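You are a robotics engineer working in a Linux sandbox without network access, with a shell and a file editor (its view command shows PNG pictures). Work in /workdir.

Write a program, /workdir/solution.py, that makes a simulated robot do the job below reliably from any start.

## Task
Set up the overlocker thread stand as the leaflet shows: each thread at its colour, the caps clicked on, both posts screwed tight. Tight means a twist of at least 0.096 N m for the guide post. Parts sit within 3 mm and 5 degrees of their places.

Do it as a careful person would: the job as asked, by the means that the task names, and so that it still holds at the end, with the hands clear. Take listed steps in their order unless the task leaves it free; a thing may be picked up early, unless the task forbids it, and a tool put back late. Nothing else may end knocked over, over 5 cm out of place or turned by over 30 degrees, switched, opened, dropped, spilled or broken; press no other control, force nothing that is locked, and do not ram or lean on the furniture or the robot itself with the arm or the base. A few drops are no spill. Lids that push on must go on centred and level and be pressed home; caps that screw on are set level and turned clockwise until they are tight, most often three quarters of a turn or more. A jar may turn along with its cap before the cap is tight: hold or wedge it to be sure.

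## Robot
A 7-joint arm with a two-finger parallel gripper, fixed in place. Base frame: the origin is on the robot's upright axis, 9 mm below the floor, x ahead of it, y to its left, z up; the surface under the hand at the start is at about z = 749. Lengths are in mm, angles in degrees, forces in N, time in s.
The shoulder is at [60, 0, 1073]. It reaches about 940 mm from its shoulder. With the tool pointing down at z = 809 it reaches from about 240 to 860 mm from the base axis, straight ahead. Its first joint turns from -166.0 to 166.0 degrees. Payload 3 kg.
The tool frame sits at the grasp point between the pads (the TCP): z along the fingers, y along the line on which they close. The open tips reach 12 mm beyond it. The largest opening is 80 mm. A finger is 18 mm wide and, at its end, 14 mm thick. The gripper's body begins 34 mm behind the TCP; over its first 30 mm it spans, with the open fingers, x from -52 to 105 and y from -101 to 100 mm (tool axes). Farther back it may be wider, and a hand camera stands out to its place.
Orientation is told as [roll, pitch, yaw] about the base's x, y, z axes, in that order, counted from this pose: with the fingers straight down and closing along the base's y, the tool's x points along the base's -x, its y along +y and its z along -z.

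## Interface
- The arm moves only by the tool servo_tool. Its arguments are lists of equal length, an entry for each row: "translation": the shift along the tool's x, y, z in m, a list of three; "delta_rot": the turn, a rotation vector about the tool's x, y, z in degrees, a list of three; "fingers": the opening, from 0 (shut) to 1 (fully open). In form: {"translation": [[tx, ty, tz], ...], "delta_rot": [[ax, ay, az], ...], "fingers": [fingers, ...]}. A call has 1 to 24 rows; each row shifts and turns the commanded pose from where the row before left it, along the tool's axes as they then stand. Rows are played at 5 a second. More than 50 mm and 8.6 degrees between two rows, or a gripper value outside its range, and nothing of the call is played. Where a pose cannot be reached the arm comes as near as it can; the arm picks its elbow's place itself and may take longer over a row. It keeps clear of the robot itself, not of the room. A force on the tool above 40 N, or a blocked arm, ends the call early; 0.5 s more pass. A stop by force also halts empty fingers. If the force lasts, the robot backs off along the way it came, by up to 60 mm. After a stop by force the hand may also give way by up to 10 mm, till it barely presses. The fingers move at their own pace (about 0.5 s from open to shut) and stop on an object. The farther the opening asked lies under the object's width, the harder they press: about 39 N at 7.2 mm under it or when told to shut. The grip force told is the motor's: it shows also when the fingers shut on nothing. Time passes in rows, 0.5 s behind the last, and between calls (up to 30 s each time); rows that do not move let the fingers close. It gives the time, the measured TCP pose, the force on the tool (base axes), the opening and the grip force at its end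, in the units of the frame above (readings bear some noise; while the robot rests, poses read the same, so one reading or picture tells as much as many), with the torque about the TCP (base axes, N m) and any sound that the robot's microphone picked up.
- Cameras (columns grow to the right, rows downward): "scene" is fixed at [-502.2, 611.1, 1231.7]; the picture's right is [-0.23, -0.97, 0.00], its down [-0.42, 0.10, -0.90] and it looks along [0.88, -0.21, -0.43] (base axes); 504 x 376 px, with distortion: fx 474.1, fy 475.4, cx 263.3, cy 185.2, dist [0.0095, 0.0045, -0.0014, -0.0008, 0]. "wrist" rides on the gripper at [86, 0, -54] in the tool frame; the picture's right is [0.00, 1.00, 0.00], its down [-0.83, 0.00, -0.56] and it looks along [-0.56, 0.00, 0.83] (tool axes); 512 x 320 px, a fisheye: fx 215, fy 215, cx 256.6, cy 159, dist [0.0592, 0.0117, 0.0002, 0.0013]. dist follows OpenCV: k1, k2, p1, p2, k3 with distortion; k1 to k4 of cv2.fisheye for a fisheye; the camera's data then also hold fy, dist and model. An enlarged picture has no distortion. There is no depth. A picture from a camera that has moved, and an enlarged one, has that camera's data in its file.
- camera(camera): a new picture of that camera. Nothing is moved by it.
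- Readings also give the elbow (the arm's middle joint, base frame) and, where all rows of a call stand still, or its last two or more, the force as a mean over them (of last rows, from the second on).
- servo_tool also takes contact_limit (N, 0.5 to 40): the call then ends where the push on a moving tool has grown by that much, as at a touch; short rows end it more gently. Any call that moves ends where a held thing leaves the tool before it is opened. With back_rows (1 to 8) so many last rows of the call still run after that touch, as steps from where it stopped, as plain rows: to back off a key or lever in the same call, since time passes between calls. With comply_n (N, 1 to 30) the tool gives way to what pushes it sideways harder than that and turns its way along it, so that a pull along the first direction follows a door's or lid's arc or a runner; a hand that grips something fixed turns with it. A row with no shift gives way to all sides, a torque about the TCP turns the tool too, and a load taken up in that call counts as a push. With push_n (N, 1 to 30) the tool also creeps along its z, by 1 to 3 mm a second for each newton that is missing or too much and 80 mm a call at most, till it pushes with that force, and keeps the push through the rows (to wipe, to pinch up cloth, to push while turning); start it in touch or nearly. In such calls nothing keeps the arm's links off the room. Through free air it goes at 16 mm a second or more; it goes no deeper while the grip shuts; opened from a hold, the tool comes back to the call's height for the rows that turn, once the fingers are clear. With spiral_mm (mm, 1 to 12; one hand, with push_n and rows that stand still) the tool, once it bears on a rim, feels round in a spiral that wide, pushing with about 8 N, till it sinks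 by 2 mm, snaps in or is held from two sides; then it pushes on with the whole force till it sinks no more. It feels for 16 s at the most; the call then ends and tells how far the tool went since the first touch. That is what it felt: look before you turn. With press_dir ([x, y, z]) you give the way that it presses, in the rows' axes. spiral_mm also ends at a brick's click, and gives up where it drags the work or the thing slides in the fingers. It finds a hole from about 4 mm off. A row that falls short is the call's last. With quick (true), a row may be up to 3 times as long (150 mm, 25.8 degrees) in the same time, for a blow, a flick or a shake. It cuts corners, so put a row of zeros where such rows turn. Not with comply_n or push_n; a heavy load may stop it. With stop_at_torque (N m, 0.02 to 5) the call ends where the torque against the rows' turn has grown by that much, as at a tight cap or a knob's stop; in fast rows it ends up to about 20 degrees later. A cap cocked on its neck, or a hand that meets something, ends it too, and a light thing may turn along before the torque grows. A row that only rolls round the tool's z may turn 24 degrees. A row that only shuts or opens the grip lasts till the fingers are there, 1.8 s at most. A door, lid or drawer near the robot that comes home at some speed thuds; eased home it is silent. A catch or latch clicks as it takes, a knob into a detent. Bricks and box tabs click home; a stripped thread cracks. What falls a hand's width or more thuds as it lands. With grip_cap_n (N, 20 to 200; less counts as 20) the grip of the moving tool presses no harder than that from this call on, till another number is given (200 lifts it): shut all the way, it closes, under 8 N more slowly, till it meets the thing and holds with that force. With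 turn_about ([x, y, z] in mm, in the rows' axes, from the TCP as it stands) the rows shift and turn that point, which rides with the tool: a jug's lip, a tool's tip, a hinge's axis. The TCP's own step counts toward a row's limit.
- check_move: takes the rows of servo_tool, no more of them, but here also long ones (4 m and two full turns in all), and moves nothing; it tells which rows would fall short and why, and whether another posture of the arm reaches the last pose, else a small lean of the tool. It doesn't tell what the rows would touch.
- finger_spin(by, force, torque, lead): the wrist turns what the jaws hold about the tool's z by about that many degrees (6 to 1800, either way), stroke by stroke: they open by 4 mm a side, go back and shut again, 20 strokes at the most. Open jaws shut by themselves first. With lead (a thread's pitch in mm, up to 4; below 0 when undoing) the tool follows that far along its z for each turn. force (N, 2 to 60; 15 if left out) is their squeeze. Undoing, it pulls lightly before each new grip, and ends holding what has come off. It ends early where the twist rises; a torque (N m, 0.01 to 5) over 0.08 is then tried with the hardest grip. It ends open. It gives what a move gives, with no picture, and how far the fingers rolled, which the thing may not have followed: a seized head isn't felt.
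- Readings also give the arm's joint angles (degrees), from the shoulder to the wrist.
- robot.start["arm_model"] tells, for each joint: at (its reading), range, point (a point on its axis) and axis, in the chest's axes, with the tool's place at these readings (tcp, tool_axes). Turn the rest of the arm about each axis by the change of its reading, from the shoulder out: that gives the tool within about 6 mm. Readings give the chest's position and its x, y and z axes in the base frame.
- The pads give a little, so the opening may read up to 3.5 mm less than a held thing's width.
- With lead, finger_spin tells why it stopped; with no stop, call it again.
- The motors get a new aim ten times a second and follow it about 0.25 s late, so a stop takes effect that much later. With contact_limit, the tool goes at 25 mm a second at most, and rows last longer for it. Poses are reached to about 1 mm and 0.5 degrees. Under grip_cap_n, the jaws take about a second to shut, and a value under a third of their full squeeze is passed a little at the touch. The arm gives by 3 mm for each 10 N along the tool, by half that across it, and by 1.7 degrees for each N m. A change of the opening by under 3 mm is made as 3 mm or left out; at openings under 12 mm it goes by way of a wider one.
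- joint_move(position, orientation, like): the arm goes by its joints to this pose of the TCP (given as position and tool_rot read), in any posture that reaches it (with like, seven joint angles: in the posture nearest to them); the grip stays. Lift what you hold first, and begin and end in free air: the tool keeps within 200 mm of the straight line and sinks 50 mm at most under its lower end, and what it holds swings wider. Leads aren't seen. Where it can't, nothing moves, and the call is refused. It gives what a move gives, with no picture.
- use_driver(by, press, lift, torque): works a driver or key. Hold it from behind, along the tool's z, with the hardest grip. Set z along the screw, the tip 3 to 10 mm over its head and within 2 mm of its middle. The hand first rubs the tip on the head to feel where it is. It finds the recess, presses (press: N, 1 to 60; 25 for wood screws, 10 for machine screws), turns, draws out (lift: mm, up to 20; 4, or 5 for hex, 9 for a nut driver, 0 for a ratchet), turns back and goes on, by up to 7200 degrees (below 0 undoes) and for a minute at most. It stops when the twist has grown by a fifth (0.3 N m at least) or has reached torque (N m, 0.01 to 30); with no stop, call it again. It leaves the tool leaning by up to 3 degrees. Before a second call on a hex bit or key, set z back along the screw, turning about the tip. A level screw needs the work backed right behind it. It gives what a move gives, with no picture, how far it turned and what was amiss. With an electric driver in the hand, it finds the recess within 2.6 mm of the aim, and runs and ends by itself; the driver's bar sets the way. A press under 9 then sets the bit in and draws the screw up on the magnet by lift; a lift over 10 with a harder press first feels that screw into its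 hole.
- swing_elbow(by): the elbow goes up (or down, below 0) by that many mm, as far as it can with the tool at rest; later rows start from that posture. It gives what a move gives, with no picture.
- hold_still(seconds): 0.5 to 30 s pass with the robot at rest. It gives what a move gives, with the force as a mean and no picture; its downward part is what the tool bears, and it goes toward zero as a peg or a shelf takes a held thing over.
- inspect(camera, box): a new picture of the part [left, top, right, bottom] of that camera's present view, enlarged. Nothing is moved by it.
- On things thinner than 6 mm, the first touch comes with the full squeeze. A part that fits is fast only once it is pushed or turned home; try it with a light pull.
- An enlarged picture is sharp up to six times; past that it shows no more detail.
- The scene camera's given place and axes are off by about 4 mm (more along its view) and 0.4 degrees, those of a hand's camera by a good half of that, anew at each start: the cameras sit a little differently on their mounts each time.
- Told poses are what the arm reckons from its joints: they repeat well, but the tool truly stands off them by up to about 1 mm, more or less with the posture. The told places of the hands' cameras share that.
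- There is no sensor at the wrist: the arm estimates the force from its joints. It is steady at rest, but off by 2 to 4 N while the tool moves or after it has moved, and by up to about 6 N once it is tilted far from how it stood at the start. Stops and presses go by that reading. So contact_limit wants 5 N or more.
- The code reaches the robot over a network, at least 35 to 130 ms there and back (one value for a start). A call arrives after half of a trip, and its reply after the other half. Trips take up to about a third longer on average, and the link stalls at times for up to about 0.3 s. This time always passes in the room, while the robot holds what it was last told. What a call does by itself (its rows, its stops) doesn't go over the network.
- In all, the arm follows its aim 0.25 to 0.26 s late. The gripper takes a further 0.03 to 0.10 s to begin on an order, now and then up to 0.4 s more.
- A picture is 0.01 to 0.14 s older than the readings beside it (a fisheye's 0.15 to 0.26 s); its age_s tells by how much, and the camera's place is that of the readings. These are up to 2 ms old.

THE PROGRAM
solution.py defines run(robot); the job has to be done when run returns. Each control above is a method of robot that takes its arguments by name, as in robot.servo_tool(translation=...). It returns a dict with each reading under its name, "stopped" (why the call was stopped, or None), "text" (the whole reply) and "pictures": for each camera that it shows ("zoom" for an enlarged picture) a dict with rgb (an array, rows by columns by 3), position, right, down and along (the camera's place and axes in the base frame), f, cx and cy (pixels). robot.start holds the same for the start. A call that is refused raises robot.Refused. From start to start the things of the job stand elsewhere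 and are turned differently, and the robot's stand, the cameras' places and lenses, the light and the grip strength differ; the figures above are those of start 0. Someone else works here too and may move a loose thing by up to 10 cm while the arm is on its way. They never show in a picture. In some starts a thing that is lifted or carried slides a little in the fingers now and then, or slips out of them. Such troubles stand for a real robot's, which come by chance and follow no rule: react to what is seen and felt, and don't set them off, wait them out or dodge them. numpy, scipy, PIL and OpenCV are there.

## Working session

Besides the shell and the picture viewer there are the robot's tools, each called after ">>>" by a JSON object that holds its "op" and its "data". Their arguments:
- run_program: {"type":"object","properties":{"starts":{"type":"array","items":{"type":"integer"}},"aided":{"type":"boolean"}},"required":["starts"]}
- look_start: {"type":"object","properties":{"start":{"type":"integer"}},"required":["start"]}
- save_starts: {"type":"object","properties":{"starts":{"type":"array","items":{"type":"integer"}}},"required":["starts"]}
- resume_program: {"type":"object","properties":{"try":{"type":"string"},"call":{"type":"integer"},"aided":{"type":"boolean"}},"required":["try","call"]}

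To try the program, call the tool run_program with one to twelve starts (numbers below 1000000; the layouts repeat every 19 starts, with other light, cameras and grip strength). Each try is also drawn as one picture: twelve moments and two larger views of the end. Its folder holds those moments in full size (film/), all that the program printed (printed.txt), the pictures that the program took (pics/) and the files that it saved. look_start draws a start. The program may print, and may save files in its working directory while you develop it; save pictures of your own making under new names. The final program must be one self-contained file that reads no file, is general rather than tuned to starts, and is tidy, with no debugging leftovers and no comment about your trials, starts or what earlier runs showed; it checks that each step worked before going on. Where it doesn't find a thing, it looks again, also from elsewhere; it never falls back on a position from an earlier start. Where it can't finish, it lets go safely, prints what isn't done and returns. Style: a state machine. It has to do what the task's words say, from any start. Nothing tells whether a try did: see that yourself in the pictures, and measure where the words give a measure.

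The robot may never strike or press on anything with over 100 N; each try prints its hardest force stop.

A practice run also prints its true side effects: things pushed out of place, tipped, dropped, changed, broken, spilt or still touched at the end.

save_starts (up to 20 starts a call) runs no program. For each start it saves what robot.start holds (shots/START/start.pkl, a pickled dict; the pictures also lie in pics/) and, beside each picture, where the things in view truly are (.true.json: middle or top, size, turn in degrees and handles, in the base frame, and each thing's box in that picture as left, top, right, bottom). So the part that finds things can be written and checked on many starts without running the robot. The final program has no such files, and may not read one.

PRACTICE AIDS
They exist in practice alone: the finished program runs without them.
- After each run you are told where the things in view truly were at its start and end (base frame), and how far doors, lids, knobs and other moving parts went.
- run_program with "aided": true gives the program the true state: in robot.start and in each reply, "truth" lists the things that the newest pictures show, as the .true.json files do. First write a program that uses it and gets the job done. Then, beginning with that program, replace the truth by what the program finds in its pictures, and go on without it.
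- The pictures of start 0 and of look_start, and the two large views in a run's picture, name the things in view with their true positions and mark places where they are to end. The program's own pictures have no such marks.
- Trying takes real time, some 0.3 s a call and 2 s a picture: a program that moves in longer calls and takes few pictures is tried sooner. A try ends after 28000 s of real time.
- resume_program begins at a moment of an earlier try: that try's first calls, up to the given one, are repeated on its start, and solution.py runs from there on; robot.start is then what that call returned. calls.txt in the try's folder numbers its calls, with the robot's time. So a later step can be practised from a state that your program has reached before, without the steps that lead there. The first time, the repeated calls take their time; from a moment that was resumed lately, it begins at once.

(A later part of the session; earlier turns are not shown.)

```bash
cd /workdir && cat src/h_job.py; cat dev/wrap.py dev/build.sh
```

```text
# ---------------------------------------------------------------- the job

HOVER = 22.0            # how far above its pin a held part waits
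SURVEY_HEIGHT = 340.0
CLICK_FORCE = 33.0
TIGHT, TWIST = 0.096, 0.16
PITCH = 1.0


class GiveUp(Exception):
    """The job cannot be finished."""


class Job:
    """A state machine: each state is a method that returns the next one."""

    def __init__(self, robot):
        self.robot = robot
        self.arm = Arm(robot)
        self.model = self.arm.model
        self.world = World()
        self.part = self.seat = None    # what is being fitted where; no seat: it is only moved
        self.grasp = None               # how the hand holds it, while it does
        self.origin = None              # where it was taken from
        self.setbacks = self.reviews = 0

    def run(self):
        state = self.find_foot
        try:
            while state:
                try:
                    state = state()
                except (Setback, self.robot.Refused) as trouble:
                    print(f"{state.__name__}: {trouble}")
                    self.count_setback()
                    state = self.recover
        except GiveUp as reason:
            print(f"Stopping: {reason}.")
        self.leave()

    def count_setback(self):
        self.setbacks += 1
        if self.part:
            self.part.setbacks += 1
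        if self.setbacks > 60 or self.part and self.part.setbacks > 12:
            raise GiveUp("too many attempts failed")

    # ------------------------------------------------------------ moving and looking

    def planner(self, *but, seat=None):
        """A planner that minds everything but some parts and a seat's own pin."""
        points = self.world.obstacles(*but)
        if seat:
            points = points[norm((points - self.home(seat)[:3, 3])[:, :2], axis=1) > 4]
        return Planner(self.model, self.world.table, points)

    def home(self, seat):
        return self.world.foot @ seat.local

    def travel(self, goal, rest=4):
        """Goes up, across and down to a pose, no higher than is needed."""
        arm = self.arm
        planner = self.planner(*[self.part] * bool(self.grasp))
        skin = np.vstack([BODY_SKIN, box_skin(finger_boxes(max(arm.gap, arm.opening)), 8)])
        if self.grasp:
            skin = np.vstack([skin, apply(self.grasp.held, self.part.kind.shape.skin)])
        distance = norm((goal - arm.pose)[:2, 3])
        floor = 25 if distance < 150 else 125 if self.grasp else 215
        way = self.model.between(arm.pose, goal, np.linspace(0, 1, 20 + int(distance / 20)))
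        top = planner.crossing(way, skin, self.world.table + floor)
        corners = [at_height(pose, max(top, height_of(pose))) for pose in (arm.pose, goal)]
        snug = planner.relief.depth(apply(goal, skin), 8)
        pace = 30 if self.grasp else 40
        if snug <= 0:
            arm.move(*corners, goal, pace=pace, rest=rest)
            return
        arm.move(*corners, shift(snug * EZ) @ goal, pace=pace, rest=2)
        if arm.probe(goal):
            raise Setback("something is in the way")
        arm.move(goal, rest=rest)

    def station(self, side, radius):
        """A pose high over the table that looks outward along a bearing."""
        place = self.model.shoulder + radius * heading(side)
        return at_height(self.model.join(place, np.zeros(3), 0), self.world.table + SURVEY_HEIGHT)

    def stations(self, half=45):
        middle = self.model.outward(self.world.foot[:3, 3])
        return [self.station(middle + side, radius) for radius, step, way in ((510, 18, 1), (720, 15, -1))
                for side in way * np.linspace(-half, half, int(2 * half / step) + 1)]

    def viewpoints(self, shape, pose, others, distances, count=2):
        """Clear poses from which the camera sees a thing well, from different sides."""
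        middle, planner = apply(pose, shape.middle), self.planner(*[self.part] * bool(self.grasp))
        choices = list(itertools.product(distances, range(-80, 181, 43), (-8, -22, -36)))
        tools = np.array([self.arm.viewpoint(middle, far, spin, 24, tip) for far, spin, tip in choices])
        eyes = (tools @ self.arm.mount)[:, :3, 3]
        costs = planner.costs(tools, WIDE, self.world.table + 110) + norm(eyes - middle, axis=1) / 12
        for k in np.flatnonzero(np.isfinite(costs)):
            points = apply(pose, shape.outline(apply(inv(pose), eyes[k]))[0][::3])
            costs[k] += 60 * hidden(points, eyes[k], others).mean()
        spins, spin = np.array(choices)[:, 1], self.model.split(self.arm.pose)[1]
        for _ in range(count):
            k = (costs + np.abs(spins - spin) / 15).argmin()
            if np.isfinite(costs[k]):
                yield tools[k]
            spin = spins[k]
            costs += [4 * max(32 - angle(eye - middle, eyes[k] - middle), 0) for eye in eyes]

    def close_views(self, part):
        """Close and wide pictures of a part from two sides."""
        shape, close, wide = part.kind.shape, [], []
        nearest = max(200, 2.6 * shape.reach)
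        for tool in self.viewpoints(shape, part.pose, self.world.things(part),
                                    (nearest, nearest + 45, nearest + 90, nearest + 160)):
            self.travel(tool)
            close.append(self.arm.zoom(apply(part.pose, shape.skin), 10))
            wide.append(self.arm.inspect())
        return close, wide

    def track_foot(self, views, spread=4):
        """Fits the foot anew near where it was; tells whether it is still there."""
        others = self.world.things()[1:]
        score, pose = fit_stand(self.world.foot, views, spread, others, slack=(3, 3, 0.3, 0.01, 0.01, 1))
        if score > 0.5:
            self.world.place_foot(pose)
        return score > 0.5

    def track_held(self):
        """Finds how the part lies in the fingers now; tells how far it has shifted."""
        arm, shape, before = self.arm, self.part.kind.shape, self.grasp.held
        if arm.gap < 0.5 * self.grasp.width:
            raise Setback(f"the {self.part.kind.name} is no longer in the fingers")
        best = 0, before
        step = min(60 / shape.reach, 4)
        for margin, pitches, slide in ((14, (0,), 3), (45, np.arange(-32, 33, step), 16)):
            view = arm.zoom(apply(arm.pose @ before, shape.skin), margin)
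            starts = snap(shape, [arm.pose @ turn(a * EY) @ before for a in pitches], [view],
                          grid(slide, 1.0, arm.pose[:3, 0], arm.pose[:3, 2]), 1.0)
            for start in [arm.pose @ before] + starts[:4]:
                pose = fit(shape, start, [view], COARSE[1:] + (0.5,), (4, 1, 4, 3, 8, 2), pivot=arm.pose)
                best = max(best, (support(shape, pose, [view], least=0.1), inv(arm.pose) @ pose),
                           key=lambda item: item[0])
            if best[0] > 0.75:
                break
        if best[0] < 0.45:
            raise Setback(f"the {self.part.kind.name} does not show in the fingers")
        self.grasp = self.grasp._replace(held=best[1])
        self.part.pose = arm.pose @ best[1]
        ends = np.array([0 * EZ, shape.height * EZ])
        return norm(apply(best[1], ends) - apply(before, ends), axis=1).max()

    def over_seat(self, rise, offset=(0, 0, 0)):
        """The tool pose that holds the part square over its seat, some mm above it."""
        home, now = self.home(self.seat), self.arm.pose @ self.grasp.held
        if len(self.part.kind.turns) > 1:
            home = frame(swing(now[:3, 2], home[:3, 2]) @ now[:3, :3], home[:3, 3])
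        return shift(offset) @ home @ shift(rise * EZ) @ inv(self.grasp.held)

    def rise(self):
        """How far the held part is above its seat."""
        return height_of(self.arm.pose @ self.grasp.held) - height_of(self.home(self.seat))

    def close_on(self, move):
        """Comes down on the current part, checks that it is still there, and grips it."""
        arm, part, shape = self.arm, self.part, self.part.kind.shape
        planner, skin = self.planner(part), apply(part.pose, shape.skin)
        gaps = [move.grasp.width + slack for slack in (8, 12 + 40 * abs(move.tool[2, 1]))]
        fingers = apply(move.tool, box_skin(finger_boxes(gaps[1]), 4))
        arm.opening = min(gaps[int(planner.relief.depth(fingers, 3) <= 0)], WIDE)
        self.travel(shift((skin[:, 2].max() - fingers[:, 2].min() + 10) * EZ) @ move.tool)
        others, views = self.world.things(part), [arm.zoom(skin, 10)]
        pose = fit(shape, part.pose, views, COARSE[1:], (2, 2, 0.3, 0.3, 0.3, 0.3), others)
        if support(shape, pose, views, others, least=0.1) < 0.45:
            raise Setback(f"the {part.kind.name} is not where it was")
        tool, part.pose = pose @ inv(part.pose) @ move.tool, pose
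        arm.move(at_height(tool, height_of(arm.pose)))
        if arm.probe(tool):
            if height_of(arm.pose) > height_of(tool) + 6:
                raise Setback("the fingers met something on their way down")
            arm.nudge(1.5 * EZ)
        arm.grip(0, rows=4)
        if not -9 < arm.gap - move.grasp.width < 4:
            raise Setback(f"the fingers closed to {arm.gap:.0f} mm, not on the {part.kind.name}")
        self.grasp = move.grasp._replace(held=inv(arm.pose) @ tool @ move.grasp.held, width=arm.gap + 1)

    def let_go(self):
        """Opens the fingers a little and draws the hand up off the part."""
        arm, part = self.arm, self.part
        if self.grasp:
            part.pose, self.grasp = arm.pose @ self.grasp.held, None
            arm.grip(arm.gap + 7, rows=5)
        top = apply(part.pose, part.kind.shape.skin)[:, 2].max()
        arm.move(at_height(arm.pose, max(top + 22, height_of(arm.pose) + 10)), pace=12)
        arm.opening = WIDE

    # ------------------------------------------------------------ states: finding things

    def find_foot(self):
        """Looks over the table for the foot, starting where the scene camera is aimed."""
        arm, world = self.arm, self.world
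        scene = self.robot.start["pictures"]["scene"]
        eye, along = np.array(scene["position"]), np.array(scene["along"])
        middle = self.model.outward(eye + along * (world.table + 60 - eye[2]) / along[2])
        arm.move(at_height(arm.pose, world.table + SURVEY_HEIGHT))
        for radius, side in itertools.product((520, 400, 660), (0, 20, 40, -20, -40, -60)):
            arm.move(self.station(middle + side, radius), rest=4)
            world.foot = find_foot_in(arm.inspect(), world.table)
            if world.foot is not None:
                return self.calibrate
        raise GiveUp("the foot is nowhere to be seen")

    def calibrate(self):
        """Sees the foot from all round, which tells how the camera sits on the hand."""
        arm, world, sightings = self.arm, self.world, []
        for far, spin, tip in ((350, 0, 0), (320, -80, 0), (330, 0, -14), (310, 20, 22),
                               (320, 90, 0), (340, 170, -15), (340, 170, 15)):
            tool = arm.viewpoint(apply(world.foot, 20 * EZ), far, spin, 24, tip)
            if self.model.solve([tool])[3][0] > 5:
                arm.move(tool, rest=4)
                view = arm.zoom(apply(world.foot, FOOT.skin))
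                score, pose = fit_stand(world.foot, [view], 12)
                sightings += [(view, pose)] * (score > 0.5)
        if len(sightings) < 3:
            raise Setback("the foot did not show from enough sides")
        mount, foot, misfit = calibrate(MOUNT, world.foot, sightings)
        if misfit > 0.5:
            raise Setback("the views of the foot disagree")
        arm.mount, world.foot, world.table = mount, foot, height_of(foot) - PLATE
        return self.survey

    def survey(self):
        """Takes pairs of pictures over the whole table and maps what is on it."""
        arm, world, pairs = self.arm, self.world, []
        arm.move(at_height(arm.pose, world.table + SURVEY_HEIGHT))
        for station in self.stations():
            arm.move(station, rest=4)
            first = arm.inspect()
            arm.move(station @ shift(30 * EY), rest=4)
            pairs.append((first, arm.inspect()))
        cloud = np.vstack([stereo_points(*pair) for pair in pairs])
        views = [first for first, _ in pairs]
        world.leaflet = find_leaflet(cloud, world.table)
        world.find_lost(views, fallen=False)
        world.clutter = find_clutter(cloud, world.table, world.things())
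        world.spots = find_spots(sum(pairs, ()), world.table, world.things())
        return self.search if world.lost() else self.choose

    def search(self):
        """Looks for lost parts where they were last, then over the whole table and beyond."""
        world = self.world
        rounds = []
        for part in world.lost():
            if part.hint is not None:
                place, part.hint = at_height(shift(part.hint), world.table), None
                rounds.append(self.viewpoints(CAP, place, world.things(), (340, 400), 3))
        for tools in rounds + [self.stations(), self.stations(68)]:
            if not world.lost():
                break
            views = []
            for tool in tools:
                self.travel(tool)
                views.append(self.arm.inspect())
            world.recheck(views)
            world.find_lost(views, fallen=False)
            world.find_lost(views, fallen=True)
        if world.lost():
            raise GiveUp(f"the {world.lost()[0].kind.name} is nowhere to be seen")
        return self.choose

    def refind_foot(self):
        """Looks for the foot from above after it did not show where it was."""
        world = self.world
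        fitted = [(part.kind.shape, part.seat.local) for part in world.parts if part.seat]
        sightings = []
        for tool in self.viewpoints(FOOT, world.foot, world.things(self.part)[1:], (390, 440), 5):
            self.travel(at_height(tool, max(height_of(tool), world.table + SURVEY_HEIGHT + 40)))
            view = self.arm.inspect()
            pose = find_foot_in(view, world.table, fitted)
            sightings += [(view, pose)] * (pose is not None)
            if len(sightings) == 2:
                break
        if not sightings:
            raise Setback("the foot does not show")
        pose = sightings[0][1]
        world.place_foot(at_height(frame(rot(bearing(pose[:3, 0]) * EZ), pose[:3, 3]), world.table + PLATE))
        self.track_foot([view for view, _ in sightings])
        return self.carry if self.grasp else self.choose

    # ------------------------------------------------------------ states: taking a part

    def choose(self):
        """Picks the next seat in the leaflet's order and the part that is easiest to take."""
        world = self.world
        if world.lost():
            return self.search
        seats = next(filter(None, ([s for s in step if not s.done] for step in world.steps)), None)
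        if not seats:
            return self.review
        for seat in seats:
            if seat.part:
                self.part, self.seat = seat.part, seat
                return self.verify
        parts = [part for part in world.loose() if any(part.kind is seat.kind for seat in seats)]

        def trouble(part):
            cost = cheapest(self.planner(part).picks(part.kind, part.pose)).cost
            return min(cost, 500) + 30 * part.setbacks - 100 * (part.pose[2, 2] < 0.7)

        self.part = min(parts, key=trouble)
        self.seat = next(seat for seat in seats if seat.kind is self.part.kind)
        return self.look

    def look(self):
        """Measures the current part from close by, and checks that its neighbours stay put."""
        world, part = self.world, self.part
        close, wide = self.close_views(part)
        score, pose = part.kind.settle(part.pose, close, world.things(part))
        if score > part.kind.sure:
            part.pose = pose
        else:
            part.lose()
        world.recheck(wide, part)
        if not world.lost():
            return self.pick
        self.count_setback()
        world.find_lost(wide, fallen=False)
        return self.pick if score > part.kind.sure and not world.lost() else self.choose

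    def pick(self):
        """Takes the part with a grasp that suits its seat, or else with any grasp."""
        part, kind = self.part, self.part.kind
        moves = self.planner(part).picks(kind, part.pose)
        if not moves:
            return self.make_room
        move = moves[0]
        if self.seat:
            planner = self.planner(part, seat=self.seat)
            direct = cheapest(
                m._replace(cost=m.cost + planner.onto_seat(kind, self.home(self.seat), m.grasp).cost)
                for m in moves if abs(m.grasp.pitch) <= 60)
            if direct.cost < move.cost + 80:
                move = direct
            else:
                self.seat = None
        self.close_on(move)
        self.origin = self.arm.pose
        self.arm.move(shift(40 * EZ) @ self.arm.pose, pace=10)
        return self.carry if self.seat else self.set_down

    def make_room(self):
        """Turns to the neighbour that most hinders taking the current part."""
        part = self.part
        self.count_setback()

        def gain(other):
            freed = cheapest(self.planner(part, other).picks(part.kind, part.pose)).cost
            own = cheapest(self.planner(other).picks(other.kind, other.pose)).cost
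            return own + min(freed, 500 + norm((other.pose - part.pose)[:3, 3]) - other.kind.shape.height)

        gains = {other: gain(other) for other in self.world.loose()
                 if other is not part and norm((other.pose - part.pose)[:3, 3]) < 220}
        if not np.isfinite(list(gains.values())).any():
            raise GiveUp(f"the hand cannot get at the {part.kind.name}")
        self.part, self.seat = min(gains, key=gains.get), None
        return self.look

    def set_down(self):
        """Puts the held part on a bare spot, upright if the grasp allows, to take it anew."""
        arm, world, part, kind = self.arm, self.world, self.part, self.part.kind
        arm.move(arm.pose, rest=3)
        self.track_held()
        planner = self.planner(part)
        for tip in (0, kind.lying, kind.lying + 18):
            move = planner.onto_table(kind, self.grasp, world.spots, tip, world.busy(part))
            if move.cost < np.inf:
                break
        goal = move.goal if move.cost < np.inf else self.origin @ self.grasp.held
        self.travel(shift(28 * EZ) @ goal @ inv(self.grasp.held))
        before = self.grasp.held
        self.track_held()
        tool = goal @ inv(frame(swing(before[:3, 2], self.grasp.held[:3, 2]) @ before[:3, :3],
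                                self.grasp.held[:3, 3]))
        arm.move(shift(20 * EZ) @ tool, pace=10, rest=2)
        if arm.probe(shift(-4 * EZ) @ tool, limit=5, pace=2):
            arm.nudge(0.5 * EZ)
        self.let_go()
        self.count_setback()
        return self.choose

    # ------------------------------------------------------------ states: fitting a part

    def carry(self):
        """Brings the held part over its seat and measures both in the same pose of the hand."""
        arm, part, kind = self.arm, self.part, self.part.kind
        for _ in range(4):
            move = self.planner(part, seat=self.seat).onto_seat(kind, self.home(self.seat), self.grasp)
            if move.cost == np.inf:
                return self.set_down
            self.travel(shift((kind.entry + HOVER - kind.drop) * EZ) @ move.tool)
            pitch = self.grasp.held[:3, 2]
            self.track_held()
            if angle(pitch, self.grasp.held[:3, 2]) < 4:
                break
        if self.track_foot([arm.zoom(apply(self.world.foot, FOOT.skin))]):
            return self.insert
        self.count_setback()
        return self.refind_foot

    def insert(self):
        """Lowers the part onto its pin, feeling about for the hole if it stands on the tip."""
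        arm, kind, seat = self.arm, self.part.kind, self.seat
        arm.heard = ""
        across = unit(arm.pose[:3, 1] * [1, 1, 0])
        for x, y in ((0, 0), (1.5, 0), (-1.5, 0), (0, 1.5), (0, -1.5), (3, 0), (-3, 0)):
            offset = x * np.cross(across, EZ) + y * across
            arm.move(self.over_seat(kind.entry + 6, offset), pace=10, rest=3)
            self.track_held()
            arm.move(self.over_seat(kind.entry + 3, offset), pace=10, rest=2)
            arm.probe(self.over_seat(kind.entry - 6, offset), limit=14, pace=2)
            if self.rise() < kind.entry - 3.5:
                break
        arm.probe(self.over_seat(kind.drop - 2), limit=9)
        if self.rise() > kind.engaged:
            arm.probe(self.over_seat(kind.drop - 2), limit=14, pace=3)
        if self.rise() > kind.engaged:
            raise Setback(f"the {kind.name} does not go onto its pin")
        seat.fill(self.part)
        seat.fast = kind.fastening is None or kind.fastening == "press" and "snap" in arm.heard
        if kind.fastening == "screw" and angle(arm.pose[:3, 2], -EZ) < 1.5 and norm(self.grasp.held[:2, 3]) < 3:
            return self.screw
        self.let_go()
        return self.verify

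    def verify(self):
        """Checks by eye that the part sits on its seat, and has it fastened if it is due."""
        part, seat = self.part, self.seat
        part.pose = self.home(seat)
        close, wide = self.close_views(part)
        if not self.track_foot(wide):
            self.count_setback()
            return self.refind_foot
        rise = self.world.rise_on(seat, close)
        if rise is None:
            self.count_setback()
            seat.empty()
            return self.look
        seat.done = seat.fast and rise < 2
        return self.choose if seat.done else getattr(self, part.kind.fastening)

    def press(self):
        """Pushes the cap home with the shut fingertips until it clicks."""
        arm, seat = self.arm, self.seat
        poke = Grasp(inv(frame(DOWN, (CAP.height + FINGERTIP) * EZ)), 0, 0, 0)
        move = self.planner(self.part, seat=seat).onto_seat(seat.kind, self.home(seat), poke)
        if move.cost == np.inf:
            raise Setback("there is no room to press the cap")
        arm.grip(0)
        self.travel(shift(26 * EZ) @ move.tool, rest=3)
        arm.heard, idle, pushed = "", arm.force[2], 0
        arm.probe(shift(-4 * EZ) @ move.tool, pace=3)
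        while "snap" not in arm.heard and arm.force[2] - idle < CLICK_FORCE and pushed < 20:
            pushed += 1.5
            if arm.nudge(-1.5 * EZ):
                break
        seat.fast = "snap" in arm.heard or arm.force[2] - idle >= CLICK_FORCE
        arm.nudge((pushed + 8) * EZ)
        self.let_go()
        if not seat.fast:
            raise Setback("the cap did not click")
        return self.verify

    def screw(self):
        """Turns the post down its stud until it withstands the twist, twice in a row."""
        arm, part, seat = self.arm, self.part, self.seat
        if not self.grasp:
            move = self.planner(part, seat=seat).onto_seat(part.kind, part.pose, part.kind.grasp(164, 0))
            if move.cost == np.inf:
                raise Setback("there is no room to turn the post")
            self.close_on(move)
        part.pose, self.grasp = self.home(seat), None
        for _ in range(5):
            rolled, stopped = arm.spin(1800, torque=TWIST, lead=PITCH)
            reached = [float(twist) for twist in re.findall(r"([\d.]+) N m", stopped)]
            seat.fast = rolled < 20 and ("rose to the torque" in stopped
                                         or max(reached, default=0) > 1.3 * TIGHT)
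            if seat.fast:
                break
        self.let_go()
        if not seat.fast:
            raise Setback("the post did not come tight")
        return self.verify

    # ------------------------------------------------------------ states: mending and ending

    def recover(self):
        """Gets the hand clear after a setback and takes up the work from what is true now."""
        arm, world, part = self.arm, self.world, self.part
        arm.play([arm.pose] * 3)
        if self.grasp and arm.gap < 0.5 * self.grasp.width:
            part.pose, self.grasp = arm.pose @ self.grasp.held, None
            part.lose()
        if not self.grasp:
            arm.grip(max(arm.opening, arm.gap + 7))
        arm.move(at_height(arm.pose, max(height_of(arm.pose), world.table + 260)), pace=15)
        if self.grasp:
            return self.carry if self.seat and part.setbacks % 3 else self.set_down
        arm.opening = WIDE
        return self.choose if world.spots else self.find_foot

    def review(self):
        """Looks the finished stand over and goes back to whatever is out of place."""
        world, views = self.world, []
        self.reviews += 1
        for tool in self.viewpoints(FOOT, shift(40 * EZ) @ world.foot, [], (330, 390), 3):
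            self.travel(tool)
            views.append(self.arm.inspect())
        self.track_foot(views)
        for seat in sum(world.steps[1:], []):
            rise = world.rise_on(seat, views)
            seat.done = self.reviews > 1 or rise is not None and rise < 2.5
        return None if all(seat.done for seat in world.seats) else self.choose

    def leave(self):
        """Puts down what the hand still holds, lifts it clear and reports."""
        arm = self.arm
        try:
            if self.grasp:
                self.travel(shift(30 * EZ) @ self.origin)
                arm.probe(self.origin)
                self.let_go()
            arm.move(at_height(arm.pose, max(height_of(arm.pose), self.world.table + SURVEY_HEIGHT)))
        except (Setback, self.robot.Refused) as trouble:
            print(f"The hand could not be drawn clear: {trouble}")
        undone = [seat.kind.name for seat in self.world.seats if not seat.done]
        print("Not done: " + ", ".join(undone) if undone else "The thread stand is set up.")


def run(robot):
    Job(robot).run()


# ======== development logging
import pickle,time,builtins,traceback
np.set_printoptions(suppress=True,precision=1,linewidth=200)
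_F=open('trace.txt','w');_N=[0];_T0=time.time();_J=[]
def _log(*a): builtins.print(*a,file=_F,flush=True)
def print(*a): _log('!!',*a);builtins.print(str(a[0])[:70])
def _wrap(cls,name,after=None,before=None):
    f=getattr(cls,name)
    def g(self,*a,**k):
        if before: before(self,*a,**k)
        r=f(self,*a,**k)
        if after: after(self,r,*a,**k)
        return r
    g.__name__=name;setattr(cls,name,g)
def _ps(p): return 'None' if p is None else f'{p[:3,3]} t{angle(p[:3,2],EZ):.1f}'
def _snapshot(j):
    w=j.world
    return dict(foot=w.foot,table=w.table,leaflet=w.leaflet,clutter=w.clutter,spots=w.spots,mount=j.arm.mount,parts=[(p.pose,w.seats.index(p.seat) if p.seat else None) for p in w.parts],seats=[(s.fast,s.done) for s in w.seats],part=w.parts.index(j.part) if j.part else None,seat=w.seats.index(j.seat) if j.seat else None,grasp=tuple(j.grasp) if j.grasp else None,tool=j.arm.pose,call=_N[0])
_S=open('states.pkl','wb');_V=open('views.pkl','wb')
for _n in 'find_foot calibrate survey search refind_foot choose look pick make_room set_down carry insert verify press screw recover review leave'.split():
    _wrap(Job,_n,before=lambda j,_n=_n:(_log(f'{_n.upper()} c{_N[0]} t{j.arm.t:.0f} r{time.time()-_T0:.0f}',j.part.kind.name if j.part else '',j.world.seats.index(j.seat) if j.seat else '',[p.kind.name for p in j.world.lost()] if _n=='search' else ''),pickle.dump((_n,_snapshot(j)),_S),_S.flush()))
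_wrap(Arm,'read',after=lambda a,r,reply:(setattr(a,'t',reply['time']),reply.get('heard') and _log('   heard',reply['heard'])))
_wrap(Arm,'inspect',after=lambda a,v,*x,**k:(pickle.dump((_N[0],{k:x for k,x in v.__dict__.items() if k not in('cache','rgb')}),_V),_V.flush()))
_wrap(Arm,'probe',after=lambda a,r,p,*x,**k:_log('   probe',r,'left',(a.pose-p)[:3,3],'F',a.force))
_wrap(Arm,'spin',after=lambda a,r,*x,**k:_log('   spin',r,a.pose[:3,3],a.force))
_wrap(Job,'close_on',before=lambda j,m:_log('   grasp',_ps(j.part.pose),f'cost {m.cost:.0f} pitch {m.grasp.pitch} w {m.grasp.width:.1f}',j.model.split(m.tool)),after=lambda j,r,m:_log('   gap',j.arm.gap,j.grasp.held[:3,3]))
_wrap(Job,'track_held',after=lambda j,r:_log(f'   held s{max(_SUP[-5:][-2:]):.2f} moved {r:.1f}',j.grasp.held[:3,3],j.grasp.held[:3,2]*57.3,j.arm.gap))
_wrap(Job,'track_foot',before=lambda j,*a:_J.append(j.world.foot),after=lambda j,r,*a:_log(f'   foot s{_SUP[-1]:.2f}',(j.world.foot-_J[-1])[:3,3],f'{rotvec(inv(_J[-1])@j.world.foot)[2]:.2f}'))
_wrap(World,'rise_on',after=lambda w,r,s,v:_log(f'   rise {s.kind.name} s{_SUP[-1]:.2f}',r if r is None else round(r,1),_ps(inv(w.foot@s.local)@_LP[0])))
_wrap(Part,'lose',before=lambda p:_log('   LOSE',p.kind.name,_ps(p.pose),np.array(_SUP[-4:])*100))
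def _tr(j,r,*a,**k):
    q=j.model.solve([j.arm.pose])[0][0]
    if np.abs(q-j.arm.joints)[4:].max()>25: _log('   POSTURE',j.arm.joints,q)
_wrap(Job,'travel',after=_tr)
_SUP=[];_LP=[0];_support=support
def support(sh,p,*a,**k): _SUP.append(_support(sh,p,*a,**k));_LP[0]=p;return _SUP[-1]
_detect=detect
def detect(kind,*a,**k):
    r=_detect(kind,*a,**k);_log('   detect',kind.name,a[-1],[f'{s:.2f} '+_ps(p) for s,p in r]);return r
class _R:
    def __init__(s,r): s.r=r;s.start=r.start;s.Refused=r.Refused
    def __getattr__(s,n):
        def f(**k): _N[0]+=1;return getattr(s.r,n)(**k)
        return f
def run(robot):
    pickle.dump(robot.start,open('start.pkl','wb'))
    try: Job(_R(robot)).run()
    except Exception: _log(traceback.format_exc());raise
cd /workdir; cat src/[a-h]_*.py "$@" > solution.py; python3 -c "import runpy,os;os.chdir('/tmp');runpy.run_path('/workdir/solution.py')"
```

```bash
cd /workdir && cat src/d_search.py src/g_world.py
```

```text
def edge_maps(view, spread):
    """For eight directions, how much of an edge facing that way lies within spread pixels."""
    if ("edges", spread) not in view.cache:
        gx, gy = view.gradients(1.0)
        xx, xy, yy = (gx * gx).sum(2), (gx * gy).sum(2), (gy * gy).sum(2)
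        disc = cv2.getStructuringElement(cv2.MORPH_ELLIPSE, (2 * spread - 1,) * 2)
        maps = []
        for x, y, _ in heading(22.5 * np.arange(8)).astype(np.float32):
            across = np.maximum(xx * x * x + 2 * xy * x * y + yy * y * y, 0)
            along = np.maximum(xx + yy - across, 0)
            edge = np.maximum(np.sqrt(across) - 1.2 * np.sqrt(along) - 1, 0)
            edge /= cv2.dilate(edge, np.ones((5, 5))) + 2.5
            maps.append(cv2.GaussianBlur(cv2.dilate(edge, disc), (0, 0), 0.5 * spread))
        maps = np.array(maps)
        view.cache["edges", spread] = (maps - 0.6 * maps.mean(0)) * view.open_mask()
    return view.cache["edges", spread]


def sweep(view, points, tangents, offsets, tolerance):
    """Edge scores of an outline for each of the offsets by which it may be shifted."""
    spread = int(np.clip(round(tolerance * view.scale(points.mean(0))), 1, 6))
    maps = edge_maps(view, spread)
    along = view.project(points + 0.1 * tangents) - view.project(points)
    facing = np.rint(bearing(along.T) / 22.5 + 4).astype(int) % 8
    pixels = np.rint(view.project(offsets[:, None] + points)).astype(int)
    x = np.clip(pixels[..., 0], 0, maps.shape[2] - 1)
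    y = np.clip(pixels[..., 1], 0, maps.shape[1] - 1)
    return maps[facing, y, x].mean(1)


def score_offsets(shape, pose, views, offsets, tolerance, others=()):
    total, count = np.zeros(len(offsets)), 0
    for view in views:
        points, tangents, share = visible_outline(shape, pose, view, others)
        if len(points) > 8:
            every = slice(None, None, max(1, len(points) // 50))
            total += share * sweep(view, points[every], tangents[every], offsets, tolerance)
        count += max(share, 0.5)
    return total / count


def snap(shape, poses, views, offsets, tolerance, others=()):
    """The poses, each at its best offset, best first."""
    found = []
    for pose in poses:
        scores = score_offsets(shape, pose, views, offsets, tolerance, others)
        found.append((scores.max(), shift(offsets[scores.argmax()]) @ pose))
    return [pose for _, pose in sorted(found, key=lambda item: -item[0])]


def about_middle(shape, pose, vector):
    middle = apply(pose, shape.middle)
    return shift(middle) @ turn(vector) @ shift(-middle) @ pose


def resting(shape, place, tip, towards):
    """The pose of a shape that rests at a place with its z tipped towards a bearing."""
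    axes = rot(towards * EZ) @ rot(tip * EY)
    origin = place - axes @ shape.middle * [1, 1, 0] - (shape.skin @ axes[2]).min() * EZ
    return frame(axes, origin)


def best_views(shape, pose, views, others, count=4):
    """The views that show a shape best, each from a side of its own."""
    middle = apply(pose, shape.middle)

    def worth(view):
        if not view.shows(apply(pose, shape.skin[::7])).any():
            return 0
        share = visible_outline(shape, pose, view, others)[2]
        return share ** 2 * view.f / norm(middle - view.eye) * (share > 0.25)

    chosen = []
    for value, view in sorted(((worth(view), view) for view in views), key=lambda item: -item[0]):
        if value > 0 and all(angle(view.eye - middle, v.eye - middle) > 12 for v in chosen):
            chosen.append(view)
    return chosen[:count]


def patch(view, pose, radius, height):
    """Median brightness and tint on a ring about a thing's axis; NaN where it is out of view."""
    points = apply(pose, radius * heading(np.arange(0, 360, 30)) + height * EZ)
    pixels = view.project(points[view.shows(points)])
    if not len(pixels):
        return np.nan, np.full(2, np.nan)
    return (np.median(view.pick(view.rgb, pixels).mean(1)),
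            np.median(view.pick(view.tint(), pixels), 0))


def hole_depth(view, pose, height):
    """How much darker the middle of an end face is than the face."""
    return 1 - patch(view, pose, 1.5, height)[0] / (patch(view, pose, 7.5, height)[0] + 1)


def overlaps(shape, pose, others):
    """Whether a shape would share its space with one of the (shape, pose) pairs."""
    core = apply(pose, shape.middle + 0.6 * (shape.skin[::3] - shape.middle))
    return any(other.holds(apply(inv(at), core), 0).mean() > 0.1 for other, at in others
               if norm(apply(at, other.middle) - core[0]) < other.reach + 2 * shape.reach)


def fit_stand(pose, views, spread, others=(), shape=FOOT, slack=(10, 10, 10, 2, 2, 5)):
    """The foot's best fit within spread mm of a pose, as (support, pose)."""
    starts = [pose @ turn(a * EZ) for a in (0, -spread / 5, spread / 5)]
    pose = snap(shape, starts, views, grid(spread, 1.5), 1.5, others)[0]
    pose = fit(shape, pose, views, COARSE[1:], np.minimum(slack, (10, 10, 10, 0.5, 0.5, 5)), others)
    pose = fit(shape, pose, views, FINE, slack, others)
    return support(shape, pose, views, others, least=0.1), pose


def find_foot_in(view, table, others=()):
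    """The foot's pose by its row of coloured dots, or None."""
    for _, row, stretch in colour_rows(view, table + PLATE):
        row[:3, 3] = view.eye + (row[:3, 3] - view.eye) * stretch
        rough = row @ shift(-DOT_Y * EY)
        score, pose = fit_stand(rough, [view], 8, [(shape, rough @ at) for shape, at in others])
        if score > 0.55:
            return pose
    return None


# ---------------------------------------------------------------- kinds of parts

TILE = 72.0
Grasp = collections.namedtuple("Grasp", "held width pitch cost")


class Kind:
    """A sort of part: how it rests, looks, is gripped and goes on its seat."""

    name, shape = "", None
    lying, leans, sure = 90.0, (13, 23), 0.6    # tilts at rest; least support of a sighting
    grips = ()                  # where it is gripped from above, from the side, from below
    turns = range(0, 360, 15)   # turns about its z that leave it the same
    entry = SPINDLE             # height over its seat at which it meets its pin
    engaged = 0.0               # height under which it is safely on that pin
    drop = 0.0                  # height at which it is let go
    proud = 2.0                 # height at which it may stand until it is fastened
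    fastening = None

    def looks_right(self, pose, view):
        return True

    def grasp(self, height, pitch, back=0, cost=0):
        """A hold at a height, pitched about the closing line and drawn back along the fingers."""
        tool = frame(DOWN, height * EZ) @ turn(pitch * EY) @ shift(-back * EZ)
        x, y, z = apply(inv(tool), self.shape.skin).T
        return Grasp(inv(tool), 2 * y[(np.abs(x) < 9) & (z < 12)].max(), pitch, cost + 2 * back)

    def grasps(self):
        for pitch, back in itertools.product(range(-165, 181, 15), (0, 5, 11)):
            if back < 6 or 30 < abs(pitch) < 150:
                yield self.grasp(self.grips[(abs(pitch) > 60) + (abs(pitch) > 105)], pitch, back)

    def rests(self, place, fallen):
        if not fallen:
            return [resting(self.shape, place, 0, 0)]
        step = 30 if self.shape.reach < 30 else 15 if self.shape.reach < 60 else 6
        return [resting(self.shape, place, 180, 0)] + [
            resting(self.shape, place, self.lying, a) for a in range(0, 360, step)]

    def variants(self, pose):
        """Poses near a rough one from which to start a fit."""
        if abs(pose[2, 2]) < 0.7:
            turns = [180 * EZ] + [a * 50 / self.shape.reach * EZ for a in (-6, -3, 3, 6)]
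        else:
            turns = [a * heading(b) for a in self.leans for b in np.arange(0, 360, 600 / a)]
            pose = about_middle(self.shape, pose,
                                rotvec(swing(pose[:3, 2], np.sign(pose[2, 2]) * EZ)))
        return [pose] + [about_middle(self.shape, pose, vector) for vector in turns]

    def guesses(self, view, table, tiles, fallen):
        """Rough poses in one picture as (score, pose)."""
        offsets = grid(TILE / 2, 2.0)
        side = int(np.sqrt(len(offsets)))
        for place in tiles[view.shows(tiles[:, None] + grid(TILE, TILE / 2)).any(1)]:
            for pose in self.rests(place + 3 * EZ, fallen):
                points, tangents = self.shape.outline(apply(inv(pose), view.eye))
                every = slice(None, None, max(1, len(points) // 40))
                scores = sweep(view, apply(pose, points[every]), tangents[every] @ pose[:3, :3].T,
                               offsets, 2.0)
                tops = cv2.dilate(scores.reshape(side, side), np.ones((15, 15))).ravel()
                for k in np.flatnonzero((scores >= tops) & (scores > 0.2)):
                    yield scores[k], shift(offsets[k]) @ pose

    def settle(self, rough, views, others, spread=6):
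        """The best fit near a rough pose as (support, pose)."""
        views = best_views(self.shape, rough, views, others)
        best = 0.0, rough
        if not views:
            return best
        offsets = np.vstack([grid(spread, 1.5) + z * EZ for z in (-3, 0, 3)])
        starts = snap(self.shape, [rough] + self.variants(rough), views, offsets, 1.5, others)
        for start in [rough] + starts[:3]:
            pose = fit(self.shape, start, views, COARSE[1:], others=others)
            score = support(self.shape, pose, views, others)
            if score > best[0] and np.mean([self.looks_right(pose, v) for v in views]) >= 0.5:
                best = score, pose
        return best


class Centring(Kind):
    name, shape, lying, grips = "centring cone", CENTRING, 97.0, (27, 18, 10)
    engaged, drop = 95.0, 52.0

    def looks_right(self, pose, view):
        brightness, tint = patch(view, pose, 7.5, 30)
        if angle(pose[:3, 2], view.eye - pose[:3, 3]) < 55 and hole_depth(view, pose, 36) < 0.15:
            return False
        return not (norm(tint) > 0.35 or brightness < 25)


class Cap(Kind):
    name, shape, grips = "cap", CAP, (13, 9.5, 6)
    entry, engaged, proud, fastening = SPINDLE - CAP_SEAT, 8.0, 13.0, "press"

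    def looks_right(self, pose, view):
        seen_from = angle(pose[:3, 2], view.eye - pose[:3, 3])
        if seen_from < 65 and abs(hole_depth(view, pose, 19)) > 0.12:
            return False
        if seen_from > 115 and hole_depth(view, pose, 0) < 0.08:
            return False
        brightness, tint = patch(view, pose, 7, 19 if seen_from < 90 else 0)
        dull = pose[2, 2] > 0.7 and brightness < 0.8 * patch(view, pose, 26, 10)[0]
        return not (norm(tint) > 0.25 or dull)


class Thread(Kind):
    shape, lying, leans, sure, grips = THREAD, 94.4, (8,), 0.5, (77.5, 50, 22)
    engaged = 25.0

    def __init__(self, colour):
        self.colour = colour
        self.name = f"{colour} thread"

    def grasps(self):
        yield from super().grasps()
        for height, pitch in itertools.product((13, 25, 72, 83), (-120, -105, -90, -75, 75, 90, 105)):
            yield self.grasp(height, pitch, 5, abs(height - 48) / 4)
        yield from (self.grasp(98, pitch, 0, 70) for pitch in (-90, 90))

    def looks_right(self, pose, view):
        body = apply(pose, 0.8 * (self.shape.skin[::3] - self.shape.middle) + self.shape.middle)
        pixels = view.project(body[view.shows(body)])
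        return view.pick(view.colour_mask(self.colour, 1.3), pixels).sum() > 0.4 * len(pixels)

    def guesses(self, view, table, tiles, fallen):
        for place, width in view.blobs(self.colour, table + 40, (1.0,)):
            if width > 25 and norm((tiles - place)[:, :2], axis=1).min() < TILE:
                place[2] = table + (PLATE if fallen else 2)
                offsets = grid(min(width / 2 + 6, 70), 3.0)
                for pose in self.rests(place, False) + self.rests(place, True):
                    scores = score_offsets(self.shape, pose, [view], offsets, 3.0)
                    pose = shift(offsets[scores.argmax()]) @ pose
                    if scores.max() > 0.15 and self.looks_right(pose, view):
                        yield scores.max(), pose


class Post(Kind):
    name, shape, leans, grips = "guide post", POST, (), (164, 100, 22)
    entry, engaged, proud, fastening = STUD, 7.0, 7.0, "screw"

    def looks_right(self, pose, view):
        return not patch(view, pose, 3, 158)[0] > 90


class Bar(Kind):
    name, shape, turns = "guide bar", BAR, (0,)
    entry, engaged = POST.height - POST_SHOULDER, 5.0

    def grasps(self):
        for side, pitch, back in itertools.product((0, 180), range(-30, 31, 15), (0, 6)):
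            tool = turn(side * EZ) @ frame(DOWN, (7 + back) * EZ) @ turn(pitch * EY)
            yield Grasp(inv(tool), 18.0, pitch, 2 * back)

    def variants(self, pose):
        return [about_middle(self.shape, pose, a * EZ) for a in (-3, -1.5, 1.5, 3)]

    def guesses(self, view, table, tiles, fallen):
        for height in (30, 50, 80, 110, 140) if fallen else (6, 13, 20):
            for _, row, _ in colour_rows(view, table + height):
                pose = row @ shift((0, STUD_Y, -6))
                offsets = grid(4, 2.0)
                scores = score_offsets(self.shape, pose, [view], offsets, 2.0)
                yield scores.max(), shift(offsets[scores.argmax()]) @ pose


def detect(kind, views, table, tiles, others, wanted, fallen=False):
    """Up to wanted (support, pose) of a kind on some tiles of the table, besides known things."""
    guesses = [guess for view in views for guess in kind.guesses(view, table, tiles, fallen)]
    guesses = sorted(guesses, key=lambda guess: -guess[0])[:1500]
    scores = np.array([score for score, _ in guesses])
    marks = np.array([apply(pose, kind.shape.middle) for _, pose in guesses])
    axes = np.array([pose[:3, 2] for _, pose in guesses])
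    backed = [np.sort(np.append(scores[(norm(marks - mark, axis=1) < 9) & (axes @ axis > 0.99)],
                                0.15))[-2:].sum() for mark, axis in zip(marks, axes)]
    found, tried = [], []
    for k in np.argsort(-scores - backed):
        known = others + [(kind.shape, pose) for _, pose in found]
        if len(tried) >= 12 + 4 * wanted or sum(score > 0.78 for score, _ in found) >= wanted:
            break
        if any(norm(marks[k] - marks[j]) < 10 and axes[k] @ axes[j] > 0.9
               for j in tried) or overlaps(kind.shape, guesses[k][1], known):
            continue
        tried.append(k)
        score, pose = kind.settle(guesses[k][1], views, known)
        low = apply(pose, kind.shape.skin)[:, 2].min() - table
        if (score > kind.sure and -7 < low < (150 if fallen else 24)
                and not overlaps(kind.shape, pose, known)):
            found.append((score, pose))
    return sorted(found, key=lambda item: -item[0])[:wanted]


# ---------------------------------------------------------------- what the robot knows


class Part:
    """A part of the kit; its pose is None while it is lost, and hint is where it may be."""

    def __init__(self, kind):
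        self.kind = kind
        self.pose = self.hint = self.seat = None
        self.setbacks = 0

    def lose(self):
        if self.pose is not None:
            self.pose, self.hint = None, apply(self.pose, self.kind.shape.middle)


class Seat:
    """A place on the foot for a part."""

    def __init__(self, kind, x, y, z):
        self.kind, self.local = kind, shift((x, y, z))
        self.part, self.fast, self.done = None, False, False

    def fill(self, part):
        self.part, part.seat = part, self

    def empty(self):
        self.part.seat = None
        self.part, self.fast, self.done = None, False, False


class World:
    """The foot, the parts, their seats in the leaflet's order, and what else is on the table."""

    def __init__(self):
        centring, cap, post = Centring(), Cap(), Post()
        self.steps = [
            [Seat(centring, x, 0, 0) for x in SPINDLE_X],
            [Seat(Thread(colour), x, 0, 0) for colour, x in zip(COLOURS, SPINDLE_X)],
            [Seat(cap, x, 0, CAP_SEAT) for x in SPINDLE_X],
            [Seat(post, x, STUD_Y, 0) for x in STUD_X],
            [Seat(Bar(), 0, STUD_Y, POST_SHOULDER)]]
        self.seats = sum(self.steps, [])
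        self.parts = sorted((Part(seat.kind) for seat in self.seats),
                            key=lambda part: (part.kind.shape is not THREAD, -part.kind.shape.reach))
        self.foot = self.leaflet = self.spots = None
        self.table = TABLE_ABOUT
        self.clutter = np.zeros((0, 3))

    def place_foot(self, pose):
        for part in self.parts:
            if part.seat:
                part.pose = pose @ inv(self.foot) @ part.pose
        self.foot = pose

    def loose(self):
        return [part for part in self.parts if part.pose is not None and not part.seat]

    def lost(self):
        return [part for part in self.parts if part.pose is None]

    def things(self, *but):
        """Everything of known shape as (shape, pose), the foot first."""
        fixed = [(FOOT, self.foot), (LEAFLET, self.leaflet)]
        parts = [(part.kind.shape, part.pose) for part in self.parts if part not in but]
        return [(shape, pose) for shape, pose in fixed + parts if pose is not None]

    def obstacles(self, *but):
        return np.vstack([self.table * EZ, self.clutter,
                          *(apply(pose, shape.skin) for shape, pose in self.things(*but))])

    def busy(self, *but):
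        """Places at which the hand still has to work."""
        return np.array([apply(self.foot, seat.local[:3, 3]) for seat in self.seats]
                        + [part.pose[:3, 3] for part in self.loose() if part not in but])

    def recheck(self, views, *but):
        """Marks the loose parts that the views should show, and don't, as lost."""
        for part in self.loose():
            shape, others = part.kind.shape, self.things(part)
            if part in but:
                continue
            clear = [view for view in views if view.shows(apply(part.pose, shape.middle))
                     and visible_outline(shape, part.pose, view, others)[2] > 0.75]
            if not clear:
                continue
            near = fit(shape, part.pose, clear, COARSE[1:], (2, 2, 1, 3, 3, 3), others)
            if support(shape, near, clear, others) < part.kind.sure - 0.1:
                part.lose()

    def find_lost(self, views, fallen):
        """Looks in the views for the lost parts, standing or fallen."""
        tiles = grid(1100, TILE) + self.table * EZ
        for kind in dict.fromkeys(part.kind for part in self.lost()):
            missing = [part for part in self.lost() if part.kind is kind]
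            found = detect(kind, views, self.table, tiles, self.things(), len(missing), fallen)
            for part, (_, pose) in zip(missing, found):
                part.pose = pose

    def rise_on(self, seat, views):
        """How far a seat's part stands above its place, or None if the views don't show it there."""
        kind, home, others = seat.kind, self.foot @ seat.local, self.things(seat.part)
        lifts = np.arange(0, kind.proud + 2)[:, None, None] * EZ + grid(1, 1)
        pose = snap(kind.shape, [home], views, lifts.reshape(-1, 3), 1.0, others)[0]
        pose = fit(kind.shape, pose, views, COARSE[2:], (1, 1, 3, 2, 2, 1), others)
        off = (pose - home)[:3, 3]
        if (support(kind.shape, pose, views, others, least=0.15) < kind.sure - 0.05
                or norm(off[:2]) > 3 or angle(pose[:3, 2], home[:3, 2]) > 5
                or not -2.5 < off[2] < kind.proud):
            return None
        seat.part.pose = pose
        return off[2]
```

```bash
cd /workdir && ls runs/014_start23 | head -20; grep -n "" runs/014_start23/trace.txt | cut -c1-220 | sed -n '150,260p'
```

```text
calls.txt
film
film.png
pics
printed.txt
solution.py
start.pkl
states.pkl
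trace.txt
views.pkl
150:CARRY c305 t540 r515 yellow thread 4 
151:   POSTURE [ -41.5   56.5  101.2  142.2  -60.6   70.5 -130.4] [  55.8   -9.7   -0.   147.4   -0.5   42.2 -173.1]
152:   held s0.84 moved 1.2 [-0.7  0.7 77.4] [ -0.   -0.6 -57.3] 43.9
153:   foot s0.92 [-0.6  0.4 -0. ] -0.04
154:INSERT c309 t548 r525 yellow thread 4 
155:   held s0.85 moved 0.6 [-1.3  0.7 77.6] [  0.1  -0.6 -57.3] 43.9
156:   probe False left [ 0.1 -0.5 -0.7] F [0.5 1.6 0.2]
157:   probe True left [-0.2  0.2  1.9] F [ 0.8 -0.4  0.4]
158:VERIFY c316 t562 r543 yellow thread 4 
159:   POSTURE [ -31.6   55.3   91.3  135.1  -57.5   72.9 -137. ] [  55.6    0.9   -0.   140.    -0.    47.1 -177.9]
160:   POSTURE [-44.5  44.4  92.7 144.5 -48.7  51.5 -62. ] [  51.9   -3.8    0.1  147.7   13.8   37.7 -106.6]
161:   foot s0.90 [ 0.1  0.  -0.2] -0.01
162:   rise yellow thread s0.95 0.1 [0.6 1.  0.1] t0.2
163:CHOOSE c322 t570 r550 yellow thread 4 
164:LOOK c322 t570 r551 blue thread 7 
165:   POSTURE [-66.9  56.9  68.5 106.5 -53.1  59.7 -64.5] [  -8.4   27.1    0.2  110.    11.    43.9 -103. ]
166:   POSTURE [-59.9  38.8  55.8 117.3 -48.3  40.7  24.9] [ -5.8  22.5   0.  120.6   2.   29.3  -7.7]
167:PICK c328 t581 r559 blue thread 7 
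168:   grasp [683.8 -12.4 760.2] t93.8 cost 53 pitch -45 w 45.0 (array([48.7,  2.3,  0. ]), np.float64(-87.24870913476988))
169:!! pick: stopped in row 13: the arm was blocked (hand on something outside); the commanded pose is now the measured one
170:RECOVER c329 t586 r562 blue thread 7 
171:!! recover: stopped in row 3: the arm was blocked; the commanded pose is now the measured one
172:RECOVER c332 t590 r564 blue thread 7 
173:!! recover: stopped in row 3: the arm was blocked; the commanded pose is now the measured one
174:RECOVER c335 t593 r566 blue thread 7 
175:CHOOSE c338 t598 r568 blue thread 7 
176:LOOK c338 t598 r569 blue thread 7 
177:   POSTURE [-38.6  32.7  38.7 110.8 -38.4  47.9 108.2] [ -2.6  25.9  -0.2 112.7 -11.7  40.8  91.6]
178:   POSTURE [-59.9  38.4  55.7 117.6 -48.5  40.5  25. ] [ -5.9  22.3   0.  120.9   1.5  29.1  -7.5]
179:PICK c344 t607 r576 blue thread 7 
180:   grasp [684.9 -12.7 758.3] t92.7 cost 52 pitch -45 w 45.0 (array([47.7,  1.8,  0. ]), np.float64(-87.89259538870935))
181:!! pick: stopped in row 13: the arm was blocked; the commanded pose is now the measured one
182:RECOVER c345 t612 r580 blue thread 7 
183:CHOOSE c348 t617 r582 blue thread 7 
184:LOOK c348 t617 r583 blue thread 7 
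185:   POSTURE [-38.5  33.   38.5 110.4 -38.3  48.2 108.1] [ -2.6  26.2  -0.2 112.4 -11.7  41.   91.6]
186:   POSTURE [-60.   38.7  55.9 117.6 -49.2  40.5  25.3] [ -5.8  22.3   0.  121.1   1.4  28.7  -7.5]
187:PICK c354 t626 r590 blue thread 7 
188:   grasp [685.  -12.6 758.1] t92.5 cost 52 pitch -45 w 45.0 (array([47.5,  1.6,  0. ]), np.float64(-88.03092948525692))
189:!! pick: stopped in row 13: the arm was blocked (hand on something outside); the commanded pose is now the measured one
190:RECOVER c355 t632 r594 blue thread 7 
191:CHOOSE c358 t638 r596 blue thread 7 
192:LOOK c358 t638 r597 blue thread 7 
193:   POSTURE [-38.6  33.1  38.8 110.2 -38.4  48.6 108.1] [ -2.6  26.2  -0.2 112.2 -11.7  41.4  91.6]
194:   POSTURE [-59.7  38.1  55.3 118.  -49.1  39.5  25.3] [ -5.8  22.3   0.  121.4   1.3  27.8  -7.5]
195:PICK c364 t647 r604 blue thread 7 
196:   grasp [685.  -12.5 758.2] t92.7 cost 52 pitch -45 w 45.0 (array([47.7,  1.6,  0. ]), np.float64(-88.04284814737683))
197:!! pick: stopped in row 13: the arm was blocked (hand on something outside); the commanded pose is now the measured one
198:RECOVER c365 t652 r608 blue thread 7 
199:CHOOSE c368 t657 r611 blue thread 7 
200:LOOK c368 t657 r611 blue thread 7 
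201:   POSTURE [-38.6  32.7  38.6 110.8 -38.3  47.9 107.9] [ -2.6  26.   -0.2 112.7 -11.7  40.8  91.4]
202:   POSTURE [-59.7  38.8  55.6 117.3 -48.8  40.6  25.1] [ -5.8  22.6   0.  120.7   1.7  29.   -7.6]
203:PICK c374 t666 r619 blue thread 7 
204:   grasp [685.3 -12.5 758.2] t92.5 cost 52 pitch -45 w 45.0 (array([47.5,  1.6,  0. ]), np.float64(-88.07825140395394))
205:!! pick: stopped in row 14: the arm was blocked (hand on something outside); the commanded pose is now the measured one
206:RECOVER c375 t672 r623 blue thread 7 
207:CHOOSE c378 t678 r625 blue thread 7 
208:LOOK c378 t678 r626 blue thread 7 
209:   POSTURE [-38.3  33.   38.4 110.3 -38.   48.3 107.7] [ -2.6  26.2  -0.2 112.2 -11.5  41.2  91.3]
210:   POSTURE [-59.9  38.6  55.6 117.8 -49.2  39.8  25.4] [ -5.8  22.4   0.  121.2   1.7  28.2  -7.7]
211:PICK c384 t687 r634 blue thread 7 
212:   grasp [684.8 -12.5 758.1] t92.5 cost 52 pitch -45 w 45.0 (array([47.5,  1.7,  0. ]), np.float64(-87.95018626228347))
213:!! pick: stopped in row 13: the arm was blocked; the commanded pose is now the measured one
214:RECOVER c385 t692 r638 blue thread 7 
215:!! recover: stopped in row 6: the arm was blocked; the commanded pose is now the measured one
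216:!! Stopping: too many attempts failed.
217:LEAVE c388 t696 r641 blue thread 7 
218:!! Not done: blue thread, cap, cap, cap, cap, guide post, guide post, guide bar
```

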